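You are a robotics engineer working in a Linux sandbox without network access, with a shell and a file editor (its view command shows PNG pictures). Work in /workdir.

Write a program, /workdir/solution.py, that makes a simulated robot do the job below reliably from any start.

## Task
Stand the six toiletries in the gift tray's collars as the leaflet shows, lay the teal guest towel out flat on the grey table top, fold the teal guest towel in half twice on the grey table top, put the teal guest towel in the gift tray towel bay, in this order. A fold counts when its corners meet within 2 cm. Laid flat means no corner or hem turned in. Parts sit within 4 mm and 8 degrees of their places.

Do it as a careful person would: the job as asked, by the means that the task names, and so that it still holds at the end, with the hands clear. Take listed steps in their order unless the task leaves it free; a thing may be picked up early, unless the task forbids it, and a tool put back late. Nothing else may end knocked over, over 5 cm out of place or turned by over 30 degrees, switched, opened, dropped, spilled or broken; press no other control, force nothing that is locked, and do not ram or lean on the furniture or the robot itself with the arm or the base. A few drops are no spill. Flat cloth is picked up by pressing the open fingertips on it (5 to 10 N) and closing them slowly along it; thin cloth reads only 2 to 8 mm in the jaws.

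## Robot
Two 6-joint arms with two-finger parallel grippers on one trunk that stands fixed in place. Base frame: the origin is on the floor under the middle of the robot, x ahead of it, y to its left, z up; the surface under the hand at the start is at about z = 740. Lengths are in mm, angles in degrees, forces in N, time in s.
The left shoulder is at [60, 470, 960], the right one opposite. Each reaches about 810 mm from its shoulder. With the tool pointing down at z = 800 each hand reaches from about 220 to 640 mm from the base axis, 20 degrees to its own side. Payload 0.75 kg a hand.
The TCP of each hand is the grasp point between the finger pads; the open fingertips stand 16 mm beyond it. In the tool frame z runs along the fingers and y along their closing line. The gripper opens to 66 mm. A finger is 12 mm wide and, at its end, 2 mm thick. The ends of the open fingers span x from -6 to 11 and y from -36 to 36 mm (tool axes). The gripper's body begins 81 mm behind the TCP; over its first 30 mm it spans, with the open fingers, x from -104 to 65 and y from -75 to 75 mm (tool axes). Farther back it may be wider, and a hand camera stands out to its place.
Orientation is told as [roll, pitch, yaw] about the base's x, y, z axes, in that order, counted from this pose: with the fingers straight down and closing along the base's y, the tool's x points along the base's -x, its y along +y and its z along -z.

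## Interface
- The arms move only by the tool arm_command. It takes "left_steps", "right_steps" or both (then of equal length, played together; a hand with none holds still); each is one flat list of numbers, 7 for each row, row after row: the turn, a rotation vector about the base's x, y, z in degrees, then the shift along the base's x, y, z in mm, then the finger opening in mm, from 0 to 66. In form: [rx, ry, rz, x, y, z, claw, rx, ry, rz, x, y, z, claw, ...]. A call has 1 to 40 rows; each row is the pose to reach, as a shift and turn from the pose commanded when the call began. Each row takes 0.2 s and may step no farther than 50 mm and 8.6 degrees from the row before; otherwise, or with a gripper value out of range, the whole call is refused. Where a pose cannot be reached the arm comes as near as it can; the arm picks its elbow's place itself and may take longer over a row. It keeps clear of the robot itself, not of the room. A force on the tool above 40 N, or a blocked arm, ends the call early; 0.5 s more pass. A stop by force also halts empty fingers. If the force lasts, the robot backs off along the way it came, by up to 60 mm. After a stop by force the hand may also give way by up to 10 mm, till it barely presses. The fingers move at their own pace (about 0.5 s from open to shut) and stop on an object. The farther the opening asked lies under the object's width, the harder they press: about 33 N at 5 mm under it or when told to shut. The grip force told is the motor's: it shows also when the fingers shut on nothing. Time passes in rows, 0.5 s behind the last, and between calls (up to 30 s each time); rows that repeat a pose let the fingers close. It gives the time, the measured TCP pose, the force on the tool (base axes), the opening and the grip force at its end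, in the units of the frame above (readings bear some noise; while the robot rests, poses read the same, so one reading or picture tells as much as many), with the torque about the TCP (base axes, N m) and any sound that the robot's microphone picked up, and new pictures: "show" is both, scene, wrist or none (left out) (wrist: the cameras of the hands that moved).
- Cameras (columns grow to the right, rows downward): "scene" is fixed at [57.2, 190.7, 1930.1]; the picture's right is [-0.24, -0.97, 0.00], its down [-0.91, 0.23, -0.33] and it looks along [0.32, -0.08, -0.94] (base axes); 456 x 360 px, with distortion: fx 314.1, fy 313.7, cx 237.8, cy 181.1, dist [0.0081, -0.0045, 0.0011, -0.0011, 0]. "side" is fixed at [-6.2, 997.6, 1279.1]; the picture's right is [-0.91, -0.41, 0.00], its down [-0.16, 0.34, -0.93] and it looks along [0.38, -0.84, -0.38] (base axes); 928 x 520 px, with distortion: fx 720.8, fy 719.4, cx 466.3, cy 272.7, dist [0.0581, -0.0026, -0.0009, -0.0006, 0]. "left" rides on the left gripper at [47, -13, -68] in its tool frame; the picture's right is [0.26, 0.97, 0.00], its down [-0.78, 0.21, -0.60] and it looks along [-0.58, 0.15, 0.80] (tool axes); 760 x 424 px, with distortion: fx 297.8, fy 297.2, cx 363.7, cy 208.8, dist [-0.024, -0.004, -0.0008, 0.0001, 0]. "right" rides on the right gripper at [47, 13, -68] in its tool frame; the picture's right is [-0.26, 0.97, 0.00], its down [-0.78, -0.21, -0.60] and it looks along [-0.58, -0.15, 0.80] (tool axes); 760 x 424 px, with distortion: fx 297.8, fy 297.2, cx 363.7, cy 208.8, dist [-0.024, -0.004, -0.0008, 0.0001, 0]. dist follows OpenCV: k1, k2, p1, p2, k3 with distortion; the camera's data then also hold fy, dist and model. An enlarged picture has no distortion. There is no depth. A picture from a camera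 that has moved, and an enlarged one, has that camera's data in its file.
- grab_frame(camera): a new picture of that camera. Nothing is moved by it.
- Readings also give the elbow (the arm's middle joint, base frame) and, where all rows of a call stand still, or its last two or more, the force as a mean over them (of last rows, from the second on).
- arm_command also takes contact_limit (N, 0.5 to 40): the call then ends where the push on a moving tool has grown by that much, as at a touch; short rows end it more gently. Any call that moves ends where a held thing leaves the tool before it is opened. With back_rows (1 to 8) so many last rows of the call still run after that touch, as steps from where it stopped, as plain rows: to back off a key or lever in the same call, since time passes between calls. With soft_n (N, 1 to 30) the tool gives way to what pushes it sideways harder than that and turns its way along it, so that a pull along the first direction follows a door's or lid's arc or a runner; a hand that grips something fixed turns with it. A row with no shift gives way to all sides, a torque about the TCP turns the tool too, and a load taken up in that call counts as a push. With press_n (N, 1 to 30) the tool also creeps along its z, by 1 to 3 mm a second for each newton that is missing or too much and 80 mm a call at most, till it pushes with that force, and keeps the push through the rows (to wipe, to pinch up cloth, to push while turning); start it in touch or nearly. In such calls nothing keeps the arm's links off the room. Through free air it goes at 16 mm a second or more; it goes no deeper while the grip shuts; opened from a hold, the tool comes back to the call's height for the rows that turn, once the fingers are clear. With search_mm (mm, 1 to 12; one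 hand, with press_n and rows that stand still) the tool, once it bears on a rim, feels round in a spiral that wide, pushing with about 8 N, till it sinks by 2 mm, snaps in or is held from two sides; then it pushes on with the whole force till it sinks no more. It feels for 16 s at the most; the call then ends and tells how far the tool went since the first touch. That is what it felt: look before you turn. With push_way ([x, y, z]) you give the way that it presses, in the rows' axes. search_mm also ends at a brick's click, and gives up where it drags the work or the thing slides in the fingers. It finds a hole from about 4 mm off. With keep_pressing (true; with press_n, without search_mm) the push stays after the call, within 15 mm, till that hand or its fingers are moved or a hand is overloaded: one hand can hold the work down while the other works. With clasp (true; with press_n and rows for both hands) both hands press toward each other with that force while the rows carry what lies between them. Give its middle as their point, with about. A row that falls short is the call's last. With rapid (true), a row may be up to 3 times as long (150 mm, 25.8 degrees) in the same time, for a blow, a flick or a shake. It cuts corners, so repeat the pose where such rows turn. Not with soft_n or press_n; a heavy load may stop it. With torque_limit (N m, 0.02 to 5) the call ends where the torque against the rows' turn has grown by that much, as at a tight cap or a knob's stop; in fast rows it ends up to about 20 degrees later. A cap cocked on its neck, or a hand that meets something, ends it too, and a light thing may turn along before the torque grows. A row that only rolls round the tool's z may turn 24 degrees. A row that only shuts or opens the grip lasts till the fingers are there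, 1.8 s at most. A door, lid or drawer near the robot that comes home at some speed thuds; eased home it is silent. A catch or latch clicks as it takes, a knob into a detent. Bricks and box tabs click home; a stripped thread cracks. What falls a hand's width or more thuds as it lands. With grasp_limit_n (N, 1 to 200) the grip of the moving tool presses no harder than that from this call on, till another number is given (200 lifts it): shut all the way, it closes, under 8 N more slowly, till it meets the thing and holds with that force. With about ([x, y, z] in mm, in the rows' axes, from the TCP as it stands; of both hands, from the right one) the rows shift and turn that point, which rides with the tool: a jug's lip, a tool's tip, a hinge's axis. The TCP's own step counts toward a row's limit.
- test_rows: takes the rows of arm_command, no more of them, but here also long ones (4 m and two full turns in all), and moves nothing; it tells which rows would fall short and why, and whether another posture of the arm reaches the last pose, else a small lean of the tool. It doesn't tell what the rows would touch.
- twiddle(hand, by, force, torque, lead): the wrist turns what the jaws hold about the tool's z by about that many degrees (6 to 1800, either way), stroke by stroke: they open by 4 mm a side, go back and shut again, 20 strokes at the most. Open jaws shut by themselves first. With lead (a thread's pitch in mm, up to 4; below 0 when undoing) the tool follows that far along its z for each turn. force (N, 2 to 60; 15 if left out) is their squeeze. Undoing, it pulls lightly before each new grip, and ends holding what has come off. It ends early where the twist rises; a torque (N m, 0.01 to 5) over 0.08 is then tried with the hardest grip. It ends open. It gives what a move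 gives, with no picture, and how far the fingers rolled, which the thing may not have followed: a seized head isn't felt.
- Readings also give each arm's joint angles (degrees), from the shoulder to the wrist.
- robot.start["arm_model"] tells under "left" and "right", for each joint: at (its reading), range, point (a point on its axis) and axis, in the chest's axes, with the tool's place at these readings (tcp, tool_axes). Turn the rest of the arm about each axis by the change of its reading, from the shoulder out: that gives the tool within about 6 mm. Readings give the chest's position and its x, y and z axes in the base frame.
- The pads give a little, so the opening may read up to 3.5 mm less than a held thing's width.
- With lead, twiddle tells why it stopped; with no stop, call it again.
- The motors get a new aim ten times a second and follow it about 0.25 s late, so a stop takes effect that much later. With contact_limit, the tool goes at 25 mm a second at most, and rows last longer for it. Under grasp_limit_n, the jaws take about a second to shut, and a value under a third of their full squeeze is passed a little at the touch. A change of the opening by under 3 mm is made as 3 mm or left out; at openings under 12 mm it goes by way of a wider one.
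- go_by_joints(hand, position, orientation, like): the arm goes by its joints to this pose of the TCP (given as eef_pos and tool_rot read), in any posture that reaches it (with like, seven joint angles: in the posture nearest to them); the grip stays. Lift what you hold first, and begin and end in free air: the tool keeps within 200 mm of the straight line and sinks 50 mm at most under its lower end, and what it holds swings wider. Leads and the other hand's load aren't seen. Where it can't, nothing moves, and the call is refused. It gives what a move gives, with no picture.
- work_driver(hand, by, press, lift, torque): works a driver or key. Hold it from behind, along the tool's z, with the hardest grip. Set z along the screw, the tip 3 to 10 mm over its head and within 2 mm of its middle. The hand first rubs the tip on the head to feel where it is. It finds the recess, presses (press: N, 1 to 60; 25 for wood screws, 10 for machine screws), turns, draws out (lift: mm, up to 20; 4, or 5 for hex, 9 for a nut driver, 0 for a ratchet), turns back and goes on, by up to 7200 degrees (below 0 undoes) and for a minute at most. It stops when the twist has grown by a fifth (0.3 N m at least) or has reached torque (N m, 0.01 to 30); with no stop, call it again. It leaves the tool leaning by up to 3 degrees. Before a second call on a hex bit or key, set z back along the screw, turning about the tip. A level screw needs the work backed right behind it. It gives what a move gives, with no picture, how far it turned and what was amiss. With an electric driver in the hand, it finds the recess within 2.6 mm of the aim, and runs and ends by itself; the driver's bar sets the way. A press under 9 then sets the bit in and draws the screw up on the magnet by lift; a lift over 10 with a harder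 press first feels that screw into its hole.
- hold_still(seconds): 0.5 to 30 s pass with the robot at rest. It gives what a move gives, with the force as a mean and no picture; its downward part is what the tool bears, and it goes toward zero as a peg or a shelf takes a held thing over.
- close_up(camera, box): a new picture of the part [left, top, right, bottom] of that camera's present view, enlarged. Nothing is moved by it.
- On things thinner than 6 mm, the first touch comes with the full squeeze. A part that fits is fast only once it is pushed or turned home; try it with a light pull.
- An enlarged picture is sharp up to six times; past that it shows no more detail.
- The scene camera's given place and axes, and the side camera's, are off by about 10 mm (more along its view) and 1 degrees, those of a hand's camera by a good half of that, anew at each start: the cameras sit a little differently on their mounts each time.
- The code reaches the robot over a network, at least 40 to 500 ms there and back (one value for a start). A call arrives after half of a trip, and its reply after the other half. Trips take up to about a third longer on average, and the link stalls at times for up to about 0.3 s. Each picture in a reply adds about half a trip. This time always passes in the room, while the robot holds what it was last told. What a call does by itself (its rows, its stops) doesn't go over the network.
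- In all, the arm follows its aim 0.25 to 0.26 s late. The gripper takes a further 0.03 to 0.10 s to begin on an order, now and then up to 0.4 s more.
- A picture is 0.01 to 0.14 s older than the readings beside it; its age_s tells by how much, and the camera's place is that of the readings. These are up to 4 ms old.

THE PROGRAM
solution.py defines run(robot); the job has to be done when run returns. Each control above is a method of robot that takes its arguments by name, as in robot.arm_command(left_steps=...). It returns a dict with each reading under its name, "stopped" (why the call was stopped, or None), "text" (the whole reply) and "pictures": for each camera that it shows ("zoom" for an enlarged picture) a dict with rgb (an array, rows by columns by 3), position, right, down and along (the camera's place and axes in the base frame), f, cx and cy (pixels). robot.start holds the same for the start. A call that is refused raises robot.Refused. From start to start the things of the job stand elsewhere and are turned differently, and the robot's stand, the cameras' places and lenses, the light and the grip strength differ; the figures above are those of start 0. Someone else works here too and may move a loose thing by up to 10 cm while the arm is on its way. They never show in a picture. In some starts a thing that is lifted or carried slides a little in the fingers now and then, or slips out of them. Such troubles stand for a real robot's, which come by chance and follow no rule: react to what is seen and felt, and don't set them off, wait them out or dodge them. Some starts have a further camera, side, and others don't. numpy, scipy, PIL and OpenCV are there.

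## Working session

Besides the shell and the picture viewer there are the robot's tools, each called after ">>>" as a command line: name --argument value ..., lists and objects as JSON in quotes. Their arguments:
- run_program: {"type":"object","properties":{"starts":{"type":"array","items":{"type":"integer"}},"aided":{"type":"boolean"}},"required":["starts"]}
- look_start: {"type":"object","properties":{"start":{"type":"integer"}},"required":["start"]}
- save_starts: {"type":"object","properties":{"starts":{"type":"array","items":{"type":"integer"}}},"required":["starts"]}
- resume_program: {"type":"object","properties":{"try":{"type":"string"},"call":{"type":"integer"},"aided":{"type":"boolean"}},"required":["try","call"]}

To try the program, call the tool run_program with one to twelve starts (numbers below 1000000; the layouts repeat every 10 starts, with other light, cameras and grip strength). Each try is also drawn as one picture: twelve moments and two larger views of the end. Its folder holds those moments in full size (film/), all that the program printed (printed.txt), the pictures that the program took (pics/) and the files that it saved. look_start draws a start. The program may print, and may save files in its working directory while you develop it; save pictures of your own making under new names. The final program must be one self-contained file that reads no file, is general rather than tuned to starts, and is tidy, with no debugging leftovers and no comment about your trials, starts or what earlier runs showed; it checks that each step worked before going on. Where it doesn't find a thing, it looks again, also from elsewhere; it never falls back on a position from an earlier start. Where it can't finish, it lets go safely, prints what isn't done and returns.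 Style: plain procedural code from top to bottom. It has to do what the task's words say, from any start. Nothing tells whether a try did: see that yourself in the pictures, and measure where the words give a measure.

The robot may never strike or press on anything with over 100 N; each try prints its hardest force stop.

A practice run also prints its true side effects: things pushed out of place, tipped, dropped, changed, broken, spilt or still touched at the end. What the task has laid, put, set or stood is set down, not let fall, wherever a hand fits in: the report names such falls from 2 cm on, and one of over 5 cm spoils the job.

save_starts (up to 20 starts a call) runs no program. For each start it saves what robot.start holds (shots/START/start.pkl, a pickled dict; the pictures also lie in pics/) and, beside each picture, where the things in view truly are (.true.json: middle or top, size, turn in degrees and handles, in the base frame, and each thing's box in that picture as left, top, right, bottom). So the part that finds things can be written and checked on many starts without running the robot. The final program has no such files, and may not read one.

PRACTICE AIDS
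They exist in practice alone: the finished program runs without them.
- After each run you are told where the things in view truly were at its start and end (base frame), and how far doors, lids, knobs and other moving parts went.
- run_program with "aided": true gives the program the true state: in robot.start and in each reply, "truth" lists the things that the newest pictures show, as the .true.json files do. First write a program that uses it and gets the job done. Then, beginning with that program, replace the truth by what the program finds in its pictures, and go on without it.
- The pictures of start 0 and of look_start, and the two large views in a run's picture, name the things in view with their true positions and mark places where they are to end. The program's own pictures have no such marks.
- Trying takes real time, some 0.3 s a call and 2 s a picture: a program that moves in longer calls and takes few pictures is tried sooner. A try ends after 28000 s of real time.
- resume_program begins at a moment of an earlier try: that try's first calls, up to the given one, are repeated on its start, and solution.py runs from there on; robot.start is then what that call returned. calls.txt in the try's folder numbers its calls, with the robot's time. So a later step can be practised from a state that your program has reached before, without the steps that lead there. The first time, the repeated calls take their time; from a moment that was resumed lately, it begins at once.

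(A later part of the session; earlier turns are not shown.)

```bash
cd /workdir; cat src/a_motion.py; cat exp/dev_tail.py; cat exp/wrun.py exp/w6.py
```

```text
"""Pack the gift tray: six toiletries into their collars, then the towel spread, folded and laid in.

Lengths are in mm and angles in degrees, in the base frame. A pose is a pair (point, axes).
A hand's pose is that of the point midway between its fingertips.
"""
import cv2
import numpy as np
from scipy.optimize import least_squares
from scipy.spatial import ConvexHull

HANDS = ("left", "right")
SIDE = {"left": 1, "right": -1}
TABLE = 740.0
X, Y, Z = np.eye(3)
S = {}  # all that is measured during the job


class GiveUp(Exception):
    """A step that did not work, however it was tried."""


# ---------------------------------------------------------------- geometry

def turn(vector):
    return cv2.Rodrigues(np.radians(np.asarray(vector, float)))[0]


def turn_of(axes):
    return np.degrees(cv2.Rodrigues(axes)[0].ravel())


def length(v):
    return float(np.linalg.norm(v))


def unit(v):
    return v / (np.linalg.norm(v, axis=-1, keepdims=True) + 1e-9)


def wrap(angle, period=360):
    return (angle + period / 2) % period - period / 2


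def bearing(v):
    return float(np.degrees(np.arctan2(v[1], v[0])))


def heading(yaw):
    return turn(Z * yaw)[:, 0]


def at(point, z):
    return np.array([point[0], point[1], z], float)


def chain(a, b):
    """The pose b, given in the frame a, in the frame that a is given in."""
    return a[0] + a[1] @ b[0], a[1] @ b[1]


def inverse(pose):
    return -pose[1].T @ pose[0], pose[1].T


def placed(pose, points):
    return pose[0] + points @ pose[1].T


def nudged(pose, step):
    """The pose turned about its own point by step[:3] and shifted by step[3:]."""
    return pose[0] + step[3:], turn(step[:3]) @ pose[1]


def step_between(a, b):
    return np.r_[turn_of(b[1] @ a[1].T), b[0] - a[0]]


def attitude(yaw, tilt=0.0, roll=0.0):
    """Tool axes of a hand that faces yaw, its fingers leaning forward from straight down by tilt."""
    return turn(Z * yaw) @ turn(-Y * tilt) @ turn(X * roll) @ np.diag([-1.0, 1.0, -1.0])


# ---------------------------------------------------------------- the arms

TIP = 16.0  # from the TCP to the fingertips
PAD_MIDDLE = 2.0 * X  # the pads lie a little beside the tool's axis
FOREARM_TO_TOOL = np.array([[0.0, 0, 1], [0, 1, 0], [-1, 0, 0]])
JOINT_LOW = np.array([-170, -88, -76, -170, 15, -170])
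JOINT_HIGH = np.array([170, 78, 75, 170, 123, 170])
FRICTION_LAG = np.array([0.27, 0.56, 0.49, 0.15, 0.14, 0.32])  # how far a moving joint trails its aim


def set_up_arms(robot):
    S.update(robot=robot, reply=robot.start, arm={}, held={})
    chest = np.array(robot.start["chest position"])
    for hand in HANDS:
        model = robot.start["arm_model"][hand]
        shoulder, elbow, wrist = (np.array(model["point"][i]) for i in (1, 3, 5))
        S["arm"][hand] = dict(
            shoulder=chest + shoulder,
            links=(length(elbow - shoulder), length(wrist - elbow), length(model["tcp"] - wrist) + TIP),
            offsets=np.zeros(6), lag=np.zeros(6), claw=66.0)


def forward(hand, q):
    """The hand's pose at these joint angles."""
    arm = S["arm"][hand]
    upper, fore, tool = arm["links"]
    waist = turn(Z * q[0])
    forearm = waist @ turn(Y * (q[1] + q[2]))
    axes = forearm @ turn(X * q[3]) @ turn(Y * q[4]) @ turn(X * q[5]) @ FOREARM_TO_TOOL
    elbow = arm["shoulder"] + upper * (waist @ turn(Y * q[1]))[:, 2]
    return elbow + fore * forearm[:, 0] + tool * axes[:, 2], axes


def joints(hand, pose):
    """The joint angles that give the pose, or that come nearest to it."""
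    arm = S["arm"][hand]
    upper, fore, tool = arm["links"]
    wrist = pose[0] - tool * pose[1][:, 2] - arm["shoulder"]
    span = length(wrist)
    at_shoulder = np.degrees(np.arccos(np.clip((upper**2 + span**2 - fore**2) / (2 * upper * span), -1, 1)))
    at_elbow = np.degrees(np.arccos(np.clip((upper**2 + fore**2 - span**2) / (2 * upper * fore), -1, 1)))
    q = [bearing(wrist), bearing([wrist[2], length(wrist[:2])]) - at_shoulder, 90 - at_elbow]
    m = (turn(Z * q[0]) @ turn(Y * (q[1] + q[2]))).T @ pose[1] @ FOREARM_TO_TOOL.T
    bend = np.degrees(np.arccos(np.clip(m[0, 0], -1, 1)))
    return np.array(q + [bearing([-m[2, 0], m[1, 0]]), bend, bearing([m[0, 2], m[0, 1]])])


def true_pose(hand, q):
    """Where the hand really is when its joints read q."""
    point, axes = forward(hand, q + S["arm"][hand]["offsets"])
    return point + axes @ PAD_MIDDLE, axes


def read_joints(hand, pose):
    """What the joints read when the hand really is at the pose."""
    return joints(hand, (pose[0] - pose[1] @ PAD_MIDDLE, pose[1])) - S["arm"][hand]["offsets"]


def slack(hand, pose):
    """How far the joints are from their nearest limit at the pose; negative if it is out of reach."""
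    q = read_joints(hand, pose)
    return float(min((q - JOINT_LOW).min(), (JOINT_HIGH - q).min()))


def joints_now(hand):
    roll, pitch, yaw = S["reply"][hand + "_tool_rot"]
    axes = attitude(yaw, -pitch, roll)
    return joints(hand, (np.array(S["reply"][hand + "_eef_pos"]) + TIP * axes[:, 2], axes))


def hand_pose(hand):
    return true_pose(hand, joints_now(hand))


def opening(hand):
    return S["reply"][hand + "_opening"]


def force(hand):
    return np.array(S["reply"][hand + "_ft_force"])


def command(**arguments):
    S["reply"] = S["robot"].arm_command(**arguments)
    return S["reply"]["stopped"]


def tcp_step(hand, q_from, q_to):
    """The turn and shift of a row that takes the joints from one reading to another."""
    (a, a_axes), (b, b_axes) = forward(hand, q_from), forward(hand, q_to)
    return step_between((a - TIP * a_axes[:, 2], a_axes), (b - TIP * b_axes[:, 2], b_axes))


def joint_track(hand, poses, counts):
    """Joint readings along straight lines through the poses, and each joint's lag on the way."""
    q, lag, start = joints_now(hand), S["arm"][hand]["lag"], hand_pose(hand)
    track = []
    for pose, count in zip(poses, counts):
        step = step_between(start, pose)
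        for i in range(1, count + 1):
            q_next = read_joints(hand, nudged(start, step * i / count))
            moving = np.abs(q_next - q) > 0.04
            lag = np.where(moving, np.sign(q_next - q) * FRICTION_LAG, lag)
            q = np.where(moving, q_next, q)
            track.append((q_next, lag))
        start = pose
    return track


def eased(tracks, aims):
    """The tracks, with further rows wherever one would step farther than a row may."""
    result = {hand: [] for hand in tracks}
    for i in range(len(next(iter(tracks.values())))):
        steps = [tcp_step(hand, aims[hand], sum(track[i])) for hand, track in tracks.items()]
        parts = 1 + int(max(max(length(step[:3]) / 8.2, length(step[3:]) / 48) for step in steps))
        for hand, track in tracks.items():
            q, lag = track[i]
            result[hand] += [(aim - lag, lag) for aim in np.linspace(aims[hand], q + lag, parts + 1)[1:]]
        aims = {hand: sum(track[i]) for hand, track in tracks.items()}
    return result


def move(paths, pace=32.0, rest=0, **options):
    """Take each hand through its list of poses, all in step, at pace mm a row, leading the aim
    by the joints' friction. Returns why the move was stopped, or None."""
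    spans = []
    for hand, poses in paths.items():
        steps = [step_between(a, b) for a, b in zip([hand_pose(hand)] + poses, poses)]
        spans.append([max(length(s[3:]) / pace, length(s[:3]) / min(6.0, 2 + pace / 5)) for s in steps])
    counts = np.maximum(np.ceil(np.max(spans, axis=0)), 1).astype(int)
    tracks = {hand: joint_track(hand, poses, counts) for hand, poses in paths.items()}
    aims = {hand: joints_now(hand) + S["arm"][hand]["lag"] for hand in paths}
    tracks = eased({hand: track + track[-1:] * rest for hand, track in tracks.items()}, aims)
    for first in range(0, len(next(iter(tracks.values()))), 40):
        rows, before = {}, {hand: joints_now(hand) for hand in paths}
        for hand, track in tracks.items():
            rows[hand + "_steps"] = [float(v) for q, lag in track[first:first + 40]
                                     for v in (*tcp_step(hand, aims[hand], q + lag), S["arm"][hand]["claw"])]
        stopped = command(**rows, **options)
        for hand, track in tracks.items():
            q, lag = track[first:first + 40][-1]
            aims[hand] = q + lag
            short = np.clip(q + lag - joints_now(hand), -FRICTION_LAG, FRICTION_LAG)
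            far = np.abs(joints_now(hand) - before[hand]) > 0.15
            S["arm"][hand]["lag"] = np.zeros(6) if stopped else np.where(far, lag, short)
        if stopped:
            return stopped
    return None


def go(hand, *poses, **options):
    return move({hand: list(poses)}, **options)


def settle(goals, within=1.5, tries=4):
    """Correct the hands until they rest that near their goals; height counts for less."""
    for _ in range(tries):
        off = {hand: [goal] for hand, goal in goals.items()
               if length((step_between(hand_pose(hand), goal) * [1, 1, 1, 1, 1, 0.4])) > within}
        if not off or move(off, pace=10):
            return


def shifted(hand, shift):
    point, axes = hand_pose(hand)
    return point + shift, axes


def set_claws(openings, rows=2, **options):
    """Take the fingers to these openings, evenly over that many rows."""
    steps = {}
    for hand, width in openings.items():
        widths = [*np.linspace(min(66, max(0, opening(hand))), width, rows)[1:], width]
        steps[hand + "_steps"] = [float(v) for w in widths for v in (0, 0, 0, 0, 0, 0, w)]
        S["arm"][hand]["claw"] = float(width)
    return command(**steps, **options)


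# ======== development only
import pickle, time, traceback, sys
np.set_printoptions(suppress=True, linewidth=200, precision=1)
TRUE = {}
NAMES={'bath foam':'small bath foam bottle','soap':'rose soap carton','shower gel':'small shower gel bottle','bath oil':'bath oil vial','lip balm':'lip balm stick','body butter':'body butter jar','towel':'teal guest towel','tray':'gift tray','leaflet':'gift set leaflet'}
def log(*a):
    with open('log.txt','a') as f: f.write(' '.join(str(x) for x in a)+'\n')
def true(name): return TRUE.get(NAMES.get(name,name))
class Proxy:
    def __init__(s,robot):
        s.r=robot; s.start=robot.start; s.Refused=robot.Refused; s.n=0; s.t0=time.time(); s.note(robot.start)
    def note(s,r):
        for t in r.get('truth') or []: TRUE[t['name']]=t
    def __getattr__(s,k):
        def call(**a):
            r=getattr(s.r,k)(**a); s.n+=1; s.note(r)
            f=sys._getframe(1); chain_=[]
            while f and len(chain_)<5 and f.f_code.co_name!='run': chain_.append(f.f_code.co_name); f=f.f_back
            who='<'.join(c for c in chain_ if c not in('command','go','<dictcomp>','<listcomp>'))
            if k=='arm_command':
                S['reply']=r
                log(f"#{s.n} t={r['time']:.0f} real={time.time()-s.t0:.0f} {who}",*[f"{h[0]} n={len(a[h+'_steps'])//7} {hand_pose(h)[0]} F={force(h)} o={opening(h)} g={r[h+'_grip_force']}" for h in HANDS if h+'_steps' in a],{x:y for x,y in a.items() if 'steps' not in x} or '',r['stopped'] or '',[l[:200] for l in r['text'].splitlines() if 'short' in l] or '',[l for l in r['text'].splitlines() if 'sound' in l.lower() or 'heard' in l.lower()] or '')
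            else: log(f"#{s.n} {k} {a.get('camera','')} {who}")
            return r
        return call
KEEP=[]
def keep(tag,view,**more):
    KEEP.append(dict({k:v for k,v in view.items() if k not in('rgb','raw')},tag=tag,u8=np.clip(view['raw'],0,255).astype(np.uint8),truth=dict(TRUE),n=S['robot'].n,**more))
def dump():
    pickle.dump((KEEP,{k:v for k,v in S.items() if k not in('robot','reply')}),open('keep.pkl','wb'))
def save_state(name):
    pickle.dump(dict({k:v for k,v in S.items() if k not in('robot','reply')},reply={k:v for k,v in S['reply'].items() if k!='pictures'}),open(name,'wb'))
def tpose(name):
    t=true(name); return np.r_[t['centre'],t['yaw'],t['tilt']] if t else None
def spy():
    G=globals(); fi,ft=fit_item,fit_tray
    def fit_item_(view,name,guess,doubt,spread,hidden=False):
        p,share=fi(view,name,guess,doubt,spread,hidden); who=sys._getframe(1).f_code.co_name
        if who not in('recognise','<listcomp>'):
            t=tpose(name)
            log(f'   fit {name} {who} share={share:.2f} step={step_between(guess,p)} mid={middle_of(name,p)} tilt={np.degrees(np.arccos(min(1,p[1][2,2]))):.1f} true={t}')
            keep(who,view,item=name,guess=guess,fit=p,share=share,held=dict(S['held']),tray=S['tray'],items=dict(S['item']),args=(doubt,spread))
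        return p,share
    def fit_tray_(view,guess,doubt,hidden=False):
        r=ft(view,guess,doubt,hidden); who=sys._getframe(1).f_code.co_name
        if who=='follow_tray': log(f'   tray share={r[1]:.2f} step={step_between(guess,r[0])} at={r[0][0]} {turn_of(r[0][1])} true={tpose("tray")}')
        return r
    tf=track_face
    def track_face_(view,name,guess,face,hand_at):
        p,m=tf(view,name,guess,face,hand_at); t=tpose(name); tt=true('tray')
        rel=placed(inverse(S['tray']),middle_of(name,p))-placed(inverse((at(tt['centre'],TABLE),turn(Z*(tt['yaw']+90)))),t[:3])
        log(f'   track {name} match={m:.2f} step={step_between(guess,p)} err_rel_tray={rel} true={t}')
        keep('track',view,item=name,guess=guess,fit=p,share=m,held=dict(S['held']),tray=S['tray'],items=dict(S['item']),face=face)
        return p,m
    G['fit_item'],G['fit_tray'],G['track_face']=fit_item_,fit_tray_,track_face_
def begin(robot):
    set_up_arms(robot); set_up_cameras(robot)
    S.update(leaflet=None,item={},heap=np.empty((0,3)),packed=[],collar={n:n for n in ITEMS}); S['ruled out']=[]; S['failed poses']=[]; S['misses']=[]
    learn_balance(view_of('scene',robot.start['pictures']['scene']))
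    learn_the_rig()
    log('tray',S['tray'][0],tpose('tray'))
    for h in HANDS: log(h,S['arm'][h]['offsets'],S['camera'][h]['error'])
    take_stock()
    log('leaflet',S['leaflet'] and (placed(S['leaflet'],96.5*X),bearing(S['leaflet'][1][:,0])-90),tpose('leaflet'))
    for n,p in S['item'].items(): log(n,middle_of(n,p),round(bearing(p[1][:,0])),standing(p),tpose(n))
import glob
def resume(robot):
    r=robot.start
    for f in sorted(glob.glob('/workdir/runs/*/state*.pkl'),reverse=True):
        try: s=pickle.load(open(f,'rb'))
        except Exception: continue
        p=s.get('reply',{})
        if abs(p.get('time',-9)-r['time'])<1.2 and all(length(np.array(p[h+'_eef_pos'])-r.get(h+'_eef_pos',p[h+'_eef_pos']))<3 for h in HANDS):
            S.update(s); S.update(robot=robot,reply=r if 'left_eef_pos' in r else p); robot.n=s.get('calls',0) or int(open(f.rsplit('/',1)[0]+'/calls.txt').read().splitlines()[-1].split()[0]); log('resumed',f); return
    raise RuntimeError('no state')
def mark(tag=''):
    S['calls']=S['robot'].n; save_state(f'state_{S["calls"]}.pkl'); log('MARK',tag,S['calls'])
def tc(fresh=True):
    if fresh: S['robot'].grab_frame(camera='scene')
    t=true('towel'); return np.array(t['own_corners'],float)
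def snap(tag,cam='scene'):
    v=look(cam,block((170,640),(-260,330),(TABLE,)) if cam=='scene' else None); keep(tag,v); t=true('towel')
    log('SNAP',tag,np.array(t['own_corners']).round().astype(int).tolist(),'open',t.get('lies_open'),'top',t.get('top_z')); return v
def side(tag,box=((180,560),(-80,330),(TABLE,TABLE+140))):
    if 'side' not in S['camera']:
        p=S['robot'].grab_frame(camera='side')['pictures']['side']
        S['camera']['side']=dict(given=camera_pose(p),error=np.zeros(6),lens=lens_of(p),balance=np.ones(3))
    v=look('side',block(*box)); keep(tag,v); t=true('towel')
    log('SNAP',tag,np.array(t['own_corners']).round().astype(int).tolist(),'open',t.get('lies_open'),'top',t.get('top_z')); return v
def shown(tag,views,loop):
    t=true('towel'); C=np.array(t['own_corners'],float); V=vertices(loop)
    KEEP.append(dict(tag=tag,map=[np.nan_to_num(from_above(v,np.where(behind_fingers(v)[...,None],np.float32(0),v['rgb']),(130,-330),(700,370),TABLE+3,1.5)).clip(0,255).astype(np.uint8) for v in views],loop=loop,V=V,C=C,n=S['robot'].n,towel=S['towel'],views=[dict({k:x for k,x in v.items() if k not in('rgb','raw')},u8=np.clip(v['raw'],0,255).astype(np.uint8)) for v in views]))
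    log('SHOW',tag,C.round().astype(int).tolist(),'open',t.get('lies_open'),'top',t.get('top_z'),'hems',[(round(h['length']),round(h['bulge'])) for h in hems_of(loop)])
def show(tag):
    views,loop=survey_towel(); KEEP[-1]['tag']=tag; return views,loop,vertices(loop)
def spy_cloth():
    G=globals(); sv,st=sight_vertex,stretch; lk=look; last={}
    def look_(*a): last['v']=lk(*a); return last['v']
    def sight_vertex_(hand,vertex,*a):
        p=sv(hand,vertex,*a); C=tc(False); log('   sight',hand,vertex['point'],'->',p,'true',C[np.linalg.norm(C-vertex['point'],axis=1).argmin()])
        if CLOSE: keep('sight',last['v'],sets=[((vertex['point'] if p is None else p)+vertex['rim']+3*Z,(0,255,255))])
        return p
    def stretch_():
        st(); log('   taut',round(gap_between_hands()),tc().round().astype(int).tolist())
    su,nh=survey_towel,next_hold
    def survey_(*a):
        r=su(*a); shown('',*r); mark(); return r
    def next_hold_(loop,*a):
        r=nh(loop,*a); log('   hold',r and [[(p[0][:2].round(),round(bearing(-p[1][:,0])),round(np.degrees(np.arccos(-p[1][2,2])))) for p in r[1].values()],r[2]])
        if r: KEEP[-1]['hold']=[p[0] for p in r[1].values()]
        return r
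    G['look'],G['sight_vertex'],G['stretch'],G['survey_towel'],G['next_hold']=look_,sight_vertex_,stretch_,survey_,next_hold_
CLOSE=False
def run(robot):
    robot=Proxy(robot)
    try:
        resume(robot); S['heap0']=S['heap']; S['heap']=np.empty((0,3)); spy_cloth(); body(robot)
    except Exception: log(traceback.format_exc()); print('failed')
    log('END',robot.n); dump()
def body(robot):
    loop=survey_towel()[1]; KEEP.clear()
    G=globals(); rl=release; sw=sweep
    def sweep_(*a,**k):
        p=hand_pose('right')[0]
        if p[2]<760: side('pinch',((p[0]-80,p[0]+80),(p[1]-40,p[1]+180),(TABLE,TABLE+50)))
        sw(*a,**k); p=hand_pose('right')[0]
        v=look('scene',block((p[0]-100,p[0]+100),(p[1]-60,p[1]+200),(TABLE,p[2]))) if p[2]<800 else side('sw',((p[0]-80,p[0]+80),(p[1]-40,p[1]+100),(p[2]-190,p[2]+20)))
        if p[2]<800: keep('down',v); log(tc(False).tolist())
    G['sweep']=sweep_
    put_in_bay(loop)
    travel('right',pose_to_see('right',placed(S['tray'],BAY*X),attitude(60,10),300)); keep('end',look('right',tray_points())); log(tc(False).tolist())
```

```bash
cd /workdir; cat src/b_vision.py src/c_tray.py
```

```text
# ---------------------------------------------------------------- pictures

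FINGERTIPS = 3.8 * X  # the point between the visible ends of the fingers


def camera_pose(picture):
    u, _, v = np.linalg.svd(np.array([picture["right"], picture["down"], picture["along"]], float).T)
    return np.array(picture["position"], float), u @ v


def set_up_cameras(robot):
    S["camera"] = {}
    for name in ("scene",) + HANDS:
        picture = robot.start["pictures"][name]
        pose = camera_pose(picture)
        if name in HANDS:
            pose = chain(inverse(forward(name, joints_now(name))), pose)
        S["camera"][name] = dict(given=pose, error=np.zeros(6), lens=lens_of(picture), balance=np.ones(3),
                                 fingers=chain(inverse(pose), (FINGERTIPS, np.eye(3))))


def lens_of(picture):
    return dict(focus=np.array([picture["f"], picture.get("fy", picture["f"])]),
                middle=np.array([picture["cx"], picture["cy"]]),
                dist=np.array(picture.get("dist", np.zeros(5)), float),
                size=np.array(picture["rgb"].shape[1::-1]))


def lens_pose(name, q):
    """Where a camera really is; q is what the joints of a hand's camera read."""
    camera = S["camera"][name]
    if name not in HANDS:
        return nudged(camera["given"], camera["error"])
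    axes = turn(camera["error"][:3]) @ camera["given"][1]
    return chain(forward(name, q + S["arm"][name]["offsets"]), (FINGERTIPS - axes @ camera["fingers"][0], axes))


def view_of(name, picture):
    camera = S["camera"][name]
    q = joints(name, chain(camera_pose(picture), inverse(camera["given"]))) if name in HANDS else None
    rgb = cv2.GaussianBlur(picture["rgb"].astype(np.float32), (0, 0), 0.7)
    return dict(lens_of(picture), name=name, q=q, pose=lens_pose(name, q), raw=rgb,
                rgb=rgb * camera["balance"].astype(np.float32), opening=opening(name) if name in HANDS else None)


def look(name, points=None):
    """A new picture; with points, one that is enlarged as far as it can be to show them all."""
    if points is not None:
        lens = S["camera"][name]["lens"]
        pixels = project(dict(lens, pose=lens_pose(name, joints_now(name) if name in HANDS else None)), points)
        low, high = pixels.min(0), pixels.max(0)
        half = lens["size"] / 2 * max(((high - low) / lens["size"]).max(), 1 / 6)
        if (half < 0.45 * lens["size"]).all():
            middle = np.clip((low + high) / 2, half, lens["size"] - half)
            box = [int(round(v)) for v in (*(middle - half), *(middle + half))]
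            return view_of(name, S["robot"].close_up(camera=name, box=box)["pictures"]["zoom"])
    return view_of(name, S["robot"].grab_frame(camera=name)["pictures"][name])


def learn_balance(view):
    """Take the grey of the table for the camera's white."""
    pixels = view["raw"][::3, ::3].reshape(-1, 3)
    bright = pixels.max(1)
    grey = pixels[(bright > 70) & (bright < 245) & (np.ptp(pixels, axis=1) < 0.22 * bright)]
    if len(grey) > 500:
        S["camera"][view["name"]]["balance"] = np.median(grey.mean(1, keepdims=True) / grey, axis=0)
    view["rgb"] = view["raw"] * S["camera"][view["name"]]["balance"].astype(np.float32)


def project(view, points):
    local = (np.asarray(points, float) - view["pose"][0]) @ view["pose"][1]
    flat = local[..., :2] / np.maximum(local[..., 2:], 1.0)
    x, y = flat[..., 0], flat[..., 1]
    k1, k2, p1, p2, k3 = view["dist"]
    r2 = np.minimum(x * x + y * y, 3.0)
    gain = 1 + r2 * (k1 + r2 * (k2 + r2 * k3))
    bent = np.stack([x * gain + 2 * p1 * x * y + p2 * (r2 + 2 * x * x),
                     y * gain + 2 * p2 * x * y + p1 * (r2 + 2 * y * y)], axis=-1)
    return view["middle"] + view["focus"] * bent


def on_level(view, pixels, z):
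    """The points at height z that these pixels show."""
    (fx, fy), (cx, cy) = view["focus"], view["middle"]
    flat = cv2.undistortPoints(np.array(pixels, float).reshape(-1, 1, 2).copy(),
                               np.array([[fx, 0, cx], [0, fy, cy], [0, 0, 1]]), view["dist"])[:, 0]
    rays = np.c_[flat, np.ones(len(flat))] @ view["pose"][1].T
    points = view["pose"][0] + rays * (z - view["pose"][0][2]) / np.minimum(rays[:, 2:], -0.05)
    return points.reshape(np.shape(pixels)[:-1] + (3,))


def scale_at(view, points):
    """Pixels to the mm at these points."""
    return view["focus"][0] / np.maximum(20.0, (points - view["pose"][0]) @ view["pose"][1][:, 2])


def sample(image, pixels):
    """The image's values at rows of pixels; NaN outside it."""
    return cv2.remap(image, pixels.astype(np.float32), None, cv2.INTER_LINEAR,
                     borderMode=cv2.BORDER_CONSTANT, borderValue=(np.nan,) * 3)


def tint(rgb, hue, narrow=1.5):
    """How strongly each pixel shows the hue: 0 for grey and for other hues, 0.5 for a full colour."""
    r, g, b = rgb[..., 0], rgb[..., 1], rgb[..., 2]
    total = r + g + b + 40
    u, v = (r - (g + b) / 2) / total, 0.866 * (g - b) / total
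    cos, sin = np.cos(np.radians(hue)), np.sin(np.radians(hue))
    return np.maximum(u * cos + v * sin - narrow * np.abs(v * cos - u * sin), 0).astype(np.float32)


def brightness(rgb):
    return np.log(rgb.mean(-1) + 15).astype(np.float32)


def hull_mask(view, points):
    mask = np.zeros(view["size"][::-1], np.uint8)
    pixels = np.clip(project(view, points), -5000, 5000)
    cv2.fillConvexPoly(mask, cv2.convexHull(np.round(pixels * 8).astype(np.int32)), 1, shift=3)
    return mask.astype(bool)


def from_above(view, image, low, high, z, cell):
    """The image laid out over the level z from corner low to corner high; rows go along x, columns along y."""
    xs, ys = np.meshgrid(np.arange(low[0], high[0], cell), np.arange(low[1], high[1], cell), indexing="ij")
    return sample(image, project(view, np.dstack([xs, ys, np.full(xs.shape, z)])))


def grown(mask, pixels):
    size = 2 * int(round(pixels)) + 1
    return cv2.dilate(mask.astype(np.uint8), cv2.getStructuringElement(cv2.MORPH_ELLIPSE, (size, size))) > 0


# ---------------------------------------------------------------- fitting a known shape to its edges

def find_edges(view, pose, edges, reach):
    """Look across each edge, up to reach mm either way, for the steepest drop of its image.
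    edges is a list of (image, least drop, points, directions along, directions outward)."""
    found = []
    zoom = max(1.0, 0.5 * view["focus"][0] / S["camera"][view["name"]]["lens"]["focus"][0])
    for image, least, points, along, outward in edges:
        if len(points) == 0:
            continue
        world = placed(pose, points)
        pixels = project(view, world)
        tangent = unit(project(view, placed(pose, points + along)) - pixels)
        normal = tangent[:, ::-1] * [1, -1]
        normal *= np.sign(np.sum((project(view, placed(pose, points + outward)) - pixels) * normal, 1))[:, None]
        scale = scale_at(view, world)
        half = max(2.0 * zoom, reach * np.median(scale))
        offsets = np.arange(-half - 2 * zoom, half + 2.01 * zoom, 0.5 * zoom)
        profile = sample(image, pixels[:, None] + normal[:, None] * offsets[:, None])
        drop = np.nan_to_num(profile[:, :-4] - profile[:, 4:])
        offsets = offsets[2:-2]
        best = (drop * (1 - 0.4 * (offsets / half)**2)).argmax(1)
        rows, inner = np.arange(len(best)), np.clip(best, 2, len(offsets) - 3)
        weights = np.maximum(drop[rows[:, None], inner[:, None] + np.arange(-2, 3)], 0)**2 + 1e-9
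        offset = offsets[inner] + 0.5 * zoom * (weights @ np.arange(-2, 3)) / weights.sum(1)
        good = (drop[rows, best] > least) & (best == inner)
        seen = ~np.isnan(profile[:, len(offsets) // 2 + 2])
        found.append((points[good], (pixels + normal * offset[:, None])[good], (normal / scale[:, None])[good],
                      seen[seen]))
    return [np.concatenate(part) for part in zip(*found)]


def fit_edges(view, guess, outline, reaches, spread, within=0.8):
    """Fit a shape's pose to the picture. outline(pose) gives its edges, spread how far the guess
    may be off (three turns, three shifts). Returns the pose, the share of the visible outline that
    agrees with it, and how firmly the picture fixes each of the six."""
    step, share, firmness = np.zeros(6), 0.0, np.zeros((6, 6))
    for reach in reaches:
        pose = nudged(guess, step)
        points, targets, normals, seen = find_edges(view, pose, outline(pose), reach)
        if len(points) < 10:
            return pose, 0.0, np.zeros((6, 6))
        noise = max(0.4, reach / 3)

        def misfit(s):
            return np.sum((project(view, placed(nudged(guess, s), points)) - targets) * normals, 1) / noise

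        for _ in range(6):
            errors = misfit(step)
            slopes = np.stack([(misfit(step + 0.01 * e) - errors) / 0.01 for e in np.eye(6)], 1)
            weights = 1 / (1 + errors**2)**2
            firmness = slopes.T @ (slopes * weights[:, None])
            prior = np.diag(1 / np.square(spread))
            step = step - np.linalg.solve(firmness + prior, slopes.T @ (weights * errors) + prior @ step)
        share = np.sum(np.abs(misfit(step)) * noise < within) / max(len(seen), 30)
    return nudged(guess, step), share, firmness


def line_edges(a, b, outward, spacing=6.0):
    a, b = np.array(a, float), np.array(b, float)
    count = max(2, int(length(b - a) / spacing))
    points = a + (b - a) * ((np.arange(count) + 0.5) / count)[:, None]
    return points, np.tile(unit(b - a), (count, 1)), np.tile(outward, (count, 1)).astype(float)


def joined(edge_lists):
    return [np.concatenate(part) for part in zip(*edge_lists)]


def ring(radius, z, count=48):
    angles = np.arange(count) * 2 * np.pi / count
    return np.c_[radius * np.cos(angles), radius * np.sin(angles), np.full(count, z)]


def block(xs, ys, zs):
    return np.array([[x, y, z] for x in xs for y in ys for z in zs], float)


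def silhouette(view, pose, corners, spacing=2.0):
    """Edges around a convex shape, as the camera sees it."""
    order = cv2.convexHull(project(view, placed(pose, corners)).astype(np.float32), returnPoints=False)[:, 0]
    loop = corners[np.r_[order, order[0]]]
    way = np.r_[0, np.cumsum(np.linalg.norm(np.diff(loop, axis=0), axis=1))]
    marks = np.arange(spacing / 2, way[-1], spacing)
    index = np.searchsorted(way, marks) - 1
    along = unit(loop[index + 1] - loop[index])
    points = loop[index] + along * (marks - way[index])[:, None]
    return points, along, unit(points - corners.mean(0))


# ---------------------------------------------------------------- the fingers

FINGER_END = np.array([[11.3, 7, -25], [5.1, 0.5, 0], [5.1, 0, 0], [-5.1, 0, 0], [-9.6, 0, -25]])


def finger_edges(width):
    lines = []
    for side in (-1, 1):
        corners = (FINGER_END + Y * width / 2) * [1, side, 1]
        inside = np.array([0, side * (width / 2 + 3), -14])
        for a, b in ((0, 1), (2, 3), (3, 4)):
            lines.append(line_edges(corners[a], corners[b], unit((corners[a] + corners[b]) / 2 - inside), 1.0))
    return joined(lines)


def find_fingers(hand, views):
    """Where the open fingertips are, seen from the hand's camera, and how well the pictures bear it out."""
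    light = np.max([brightness(v["rgb"]) - np.percentile(brightness(v["rgb"]), 75) for v in views], axis=0)
    view = dict(views[0], pose=(np.zeros(3), np.eye(3)))
    guess = inverse(S["camera"][hand]["given"])
    points, _, outward = edges = finger_edges(opening(hand))
    steps = np.arange(-18, 19, 1.5)
    shifts = block(steps, steps, steps[::2])[:, None]
    soft = cv2.GaussianBlur(np.clip(light, -1.2, -0.3), (0, 0), 2)
    contrast = sum(sign * sample(soft, project(view, placed(guess, shifts + (points + sign * 2.5 * outward)[::4])))
                   for sign in (-1, 1))
    guess = placed(guess, shifts[np.nan_to_num(contrast).sum(1).argmax(), 0]), guess[1]
    dark = -np.minimum(light, -0.2).astype(np.float32)
    pose, share, _ = fit_edges(view, guess, lambda _: [(dark, 0.15, *edges)], (4, 2, 1, 1), [0.2] * 3 + [10] * 3)
    return pose, share


def behind_fingers(view):
    """The pixels of a view that the camera's own fingers hide."""
    mask = np.zeros(view["size"][::-1], bool)
    if view["name"] in HANDS:
        end = np.r_[FINGER_END[1:4], FINGER_END[[1, 3]] + 2.8 * (FINGER_END[[0, 4]] - FINGER_END[[1, 3]])]
        end = np.r_[np.r_[end, end[3:] * [1, 0, 1]] + Y * view["opening"] / 2, end[3:] + 27 * Y]
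        for side in (-1, 1):
            corners = (end * [1, side, 1])[:, None] + block((-1, 1), (-0.7, 1.5) if side > 0 else (-1.5, 0.7), (1,))
            mask |= hull_mask(view, placed(chain(view["pose"], S["camera"][view["name"]]["fingers"]),
                                           corners.reshape(-1, 3)))
    return mask


# ---------------------------------------------------------------- the tray

WOOD = 35
TRAY_HALF, TRAY_WALL, TRAY_RIM, TRAY_FLOOR, DIVIDER = 140.0, 6.0, 30.0, 6.0, 66.5
BAY, COLLAR_ROW, COLLAR_RIM, COLLAR_WALL = -35.0, 101.5, 24.5, 3.5
COLLARS = {  # the place along the row, and the half sizes inside
    "shower gel": (112, 15.5), "bath foam": (72, 15.5), "soap": (19, 13.5, 27.5),
    "body butter": (-41, 22.5), "lip balm": (-83.5, 10.5), "bath oil": (-115.5, 12.5)}


def tray_points(margin=0.0):
    half = TRAY_HALF + margin
    return placed(S["tray"], block((-half, half), (-half, half), (0, TRAY_RIM)))


def frame_edges(middle, half_x, half_y, z, sign, spacing):
    """The four sides of a level rectangle, facing outward (sign 1) or inward (sign -1)."""
    corners = middle + np.array([[half_x, half_y, z], [-half_x, half_y, z],
                                 [-half_x, -half_y, z], [half_x, -half_y, z]])
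    return joined([line_edges(a, b, sign * np.cross(unit(b - a), Z), spacing)
                   for a, b in zip(corners, np.roll(corners, -1, axis=0))])


def collar_edges(name):
    """Both borders of a collar's bright top."""
    place, *half = COLLARS[name]
    middle, edges = np.array([COLLAR_ROW, place, 0]), []
    for sign, wider in ((-1, 0), (1, COLLAR_WALL)):
        if len(half) == 2:
            edges.append(frame_edges(middle, half[0] + wider, half[1] + wider, COLLAR_RIM, sign, 3))
        else:
            outward = ring(1, 0, int(2 * half[0]))
            edges.append((middle + ring(half[0] + wider, COLLAR_RIM, int(2 * half[0])), np.cross(outward, Z), sign * outward))
    return joined(edges)


def wall_edges():
    """The inner borders of the walls' bright tops."""
    inside, half_wall = TRAY_HALF - TRAY_WALL, TRAY_WALL / 2
    return joined([frame_edges(X * (a + b) / 2, (b - a) / 2, inside, TRAY_RIM, -1, 5)
                   for a, b in ((-inside, DIVIDER - half_wall), (DIVIDER + half_wall, inside))])


def fit_tray(view, guess, doubt, hidden=False):
    """The tray's pose as this view has it, from a guess that may be off by doubt mm."""
    blind = np.where(behind_fingers(view) | hidden, np.nan, 0).astype(np.float32)
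    wood, light = tint(view["rgb"], WOOD, 0.8) + blind, brightness(view["rgb"]) + blind
    box = block((-TRAY_HALF, TRAY_HALF), (-TRAY_HALF, TRAY_HALF), (0, TRAY_RIM))
    tops = joined([wall_edges()] + [collar_edges(name) for name in COLLARS])
    wooden = np.minimum(wood, 0.06)
    reaches = [r for r in (60, 45, 30, 20, 12, 8, 5, 3) if r <= doubt]
    pose, _, _ = fit_edges(view, guess, lambda pose: [(wooden, 0.02, *silhouette(view, pose, box, 4))],
                           reaches, [doubt / 40] * 3 + [doubt / 2, doubt / 2, doubt / 8])
    return fit_edges(view, pose, lambda pose: [(np.minimum(wood, 0.12), 0.025, *silhouette(view, pose, box, 4)),
                                               (light, 0.06, *tops)], (3, 3, 2, 1.5, 1)[0 if doubt else 2:], [0.5] * 3 + [5] * 3)


def search_tray(view):
    """The pose of the wooden square in the view, but for which side has the collars; None if there is none."""
    low, high, cell = np.array([0, -1000]), np.array([950, 800]), 5.0
    wood = np.nan_to_num(from_above(view, tint(view["rgb"], WOOD), low, high, TABLE + 15, cell)) > 0.04
    offsets = block(np.arange(-250, 251, cell), np.arange(-250, 251, cell), (0,))
    best = (0.3, None)
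    for yaw in range(-45, 45, 3):
        out = np.abs(offsets @ turn(Z * yaw)).max(1).reshape(101, 101)
        inner, border = out < TRAY_HALF, (out > TRAY_HALF + 10) & (out < TRAY_HALF + 35)
        score = cv2.filter2D(wood.astype(np.float32), -1, inner / inner.sum() - border / border.sum(),
                             borderType=cv2.BORDER_CONSTANT)
        if score.max() > best[0]:
            spot = low + cell * np.array(np.unravel_index(score.argmax(), score.shape))
            best = (score.max(), (at(spot, TABLE), turn(Z * yaw)))
    return best[1]


def level_pose(values):
    return at(values, TABLE), turn(Z * values[2])


def as_taken(view, pose):
    """Where a view that was taken before the latest calibration has a true pose."""
    return chain(view["pose"], chain(inverse(lens_pose(view["name"], view["q"])), pose))


def calibrate(sightings):
    """Find the joints' offsets, the cameras' errors and the tray's pose that explain all sightings
    of the tray at once. A sighting is (view, the tray's pose in it, the firmness of that pose)."""
    spread = np.r_[([0.8] * 3 + [2.5] * 3) * 2, [0.6] * 6, [1.0] * 3 + [12] * 3]
    weights = []
    for view, pose, firmness in sightings:
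        play = np.diag(np.square([0.15] * 3 + [0.8] * 3))
        if view["name"] == "scene":
            ray = np.r_[0, 0, 0, unit(pose[0] - view["pose"][0])]
            play += np.diag([1.0, 1, 0, 0, 0, 0]) + 100 * np.outer(ray, ray)
        weights.append(np.linalg.cholesky(np.linalg.inv(np.linalg.inv(firmness + 1e-6 * np.eye(6)) + play)).T)

    def adopt(values):
        for i, hand in enumerate(HANDS):
            S["arm"][hand]["offsets"] = values[6 * i:6 + 6 * i]
            S["camera"][hand]["error"] = values[12 + 3 * i:15 + 3 * i]
        S["camera"]["scene"]["error"] = values[18:24]
        S["tray"] = level_pose(values[24:])

    def misfit(values):
        adopt(values)
        errors = [weight @ step_between(pose, as_taken(view, S["tray"]))
                  for (view, pose, _), weight in zip(sightings, weights)]
        return np.concatenate(errors + [values[:24] / spread])

    start = np.r_[np.zeros(24), S["tray"][0][:2], bearing(S["tray"][1][:, 0])]
    for loss in ("soft_l1", "cauchy"):
        result = least_squares(misfit, start, loss=loss, f_scale=2.0, x_scale=np.r_[spread, 10, 10, 1], max_nfev=15)
        start = result.x
    adopt(result.x)
    return np.abs(result.fun[:6 * len(sightings)]).reshape(-1, 6).max(1)
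```

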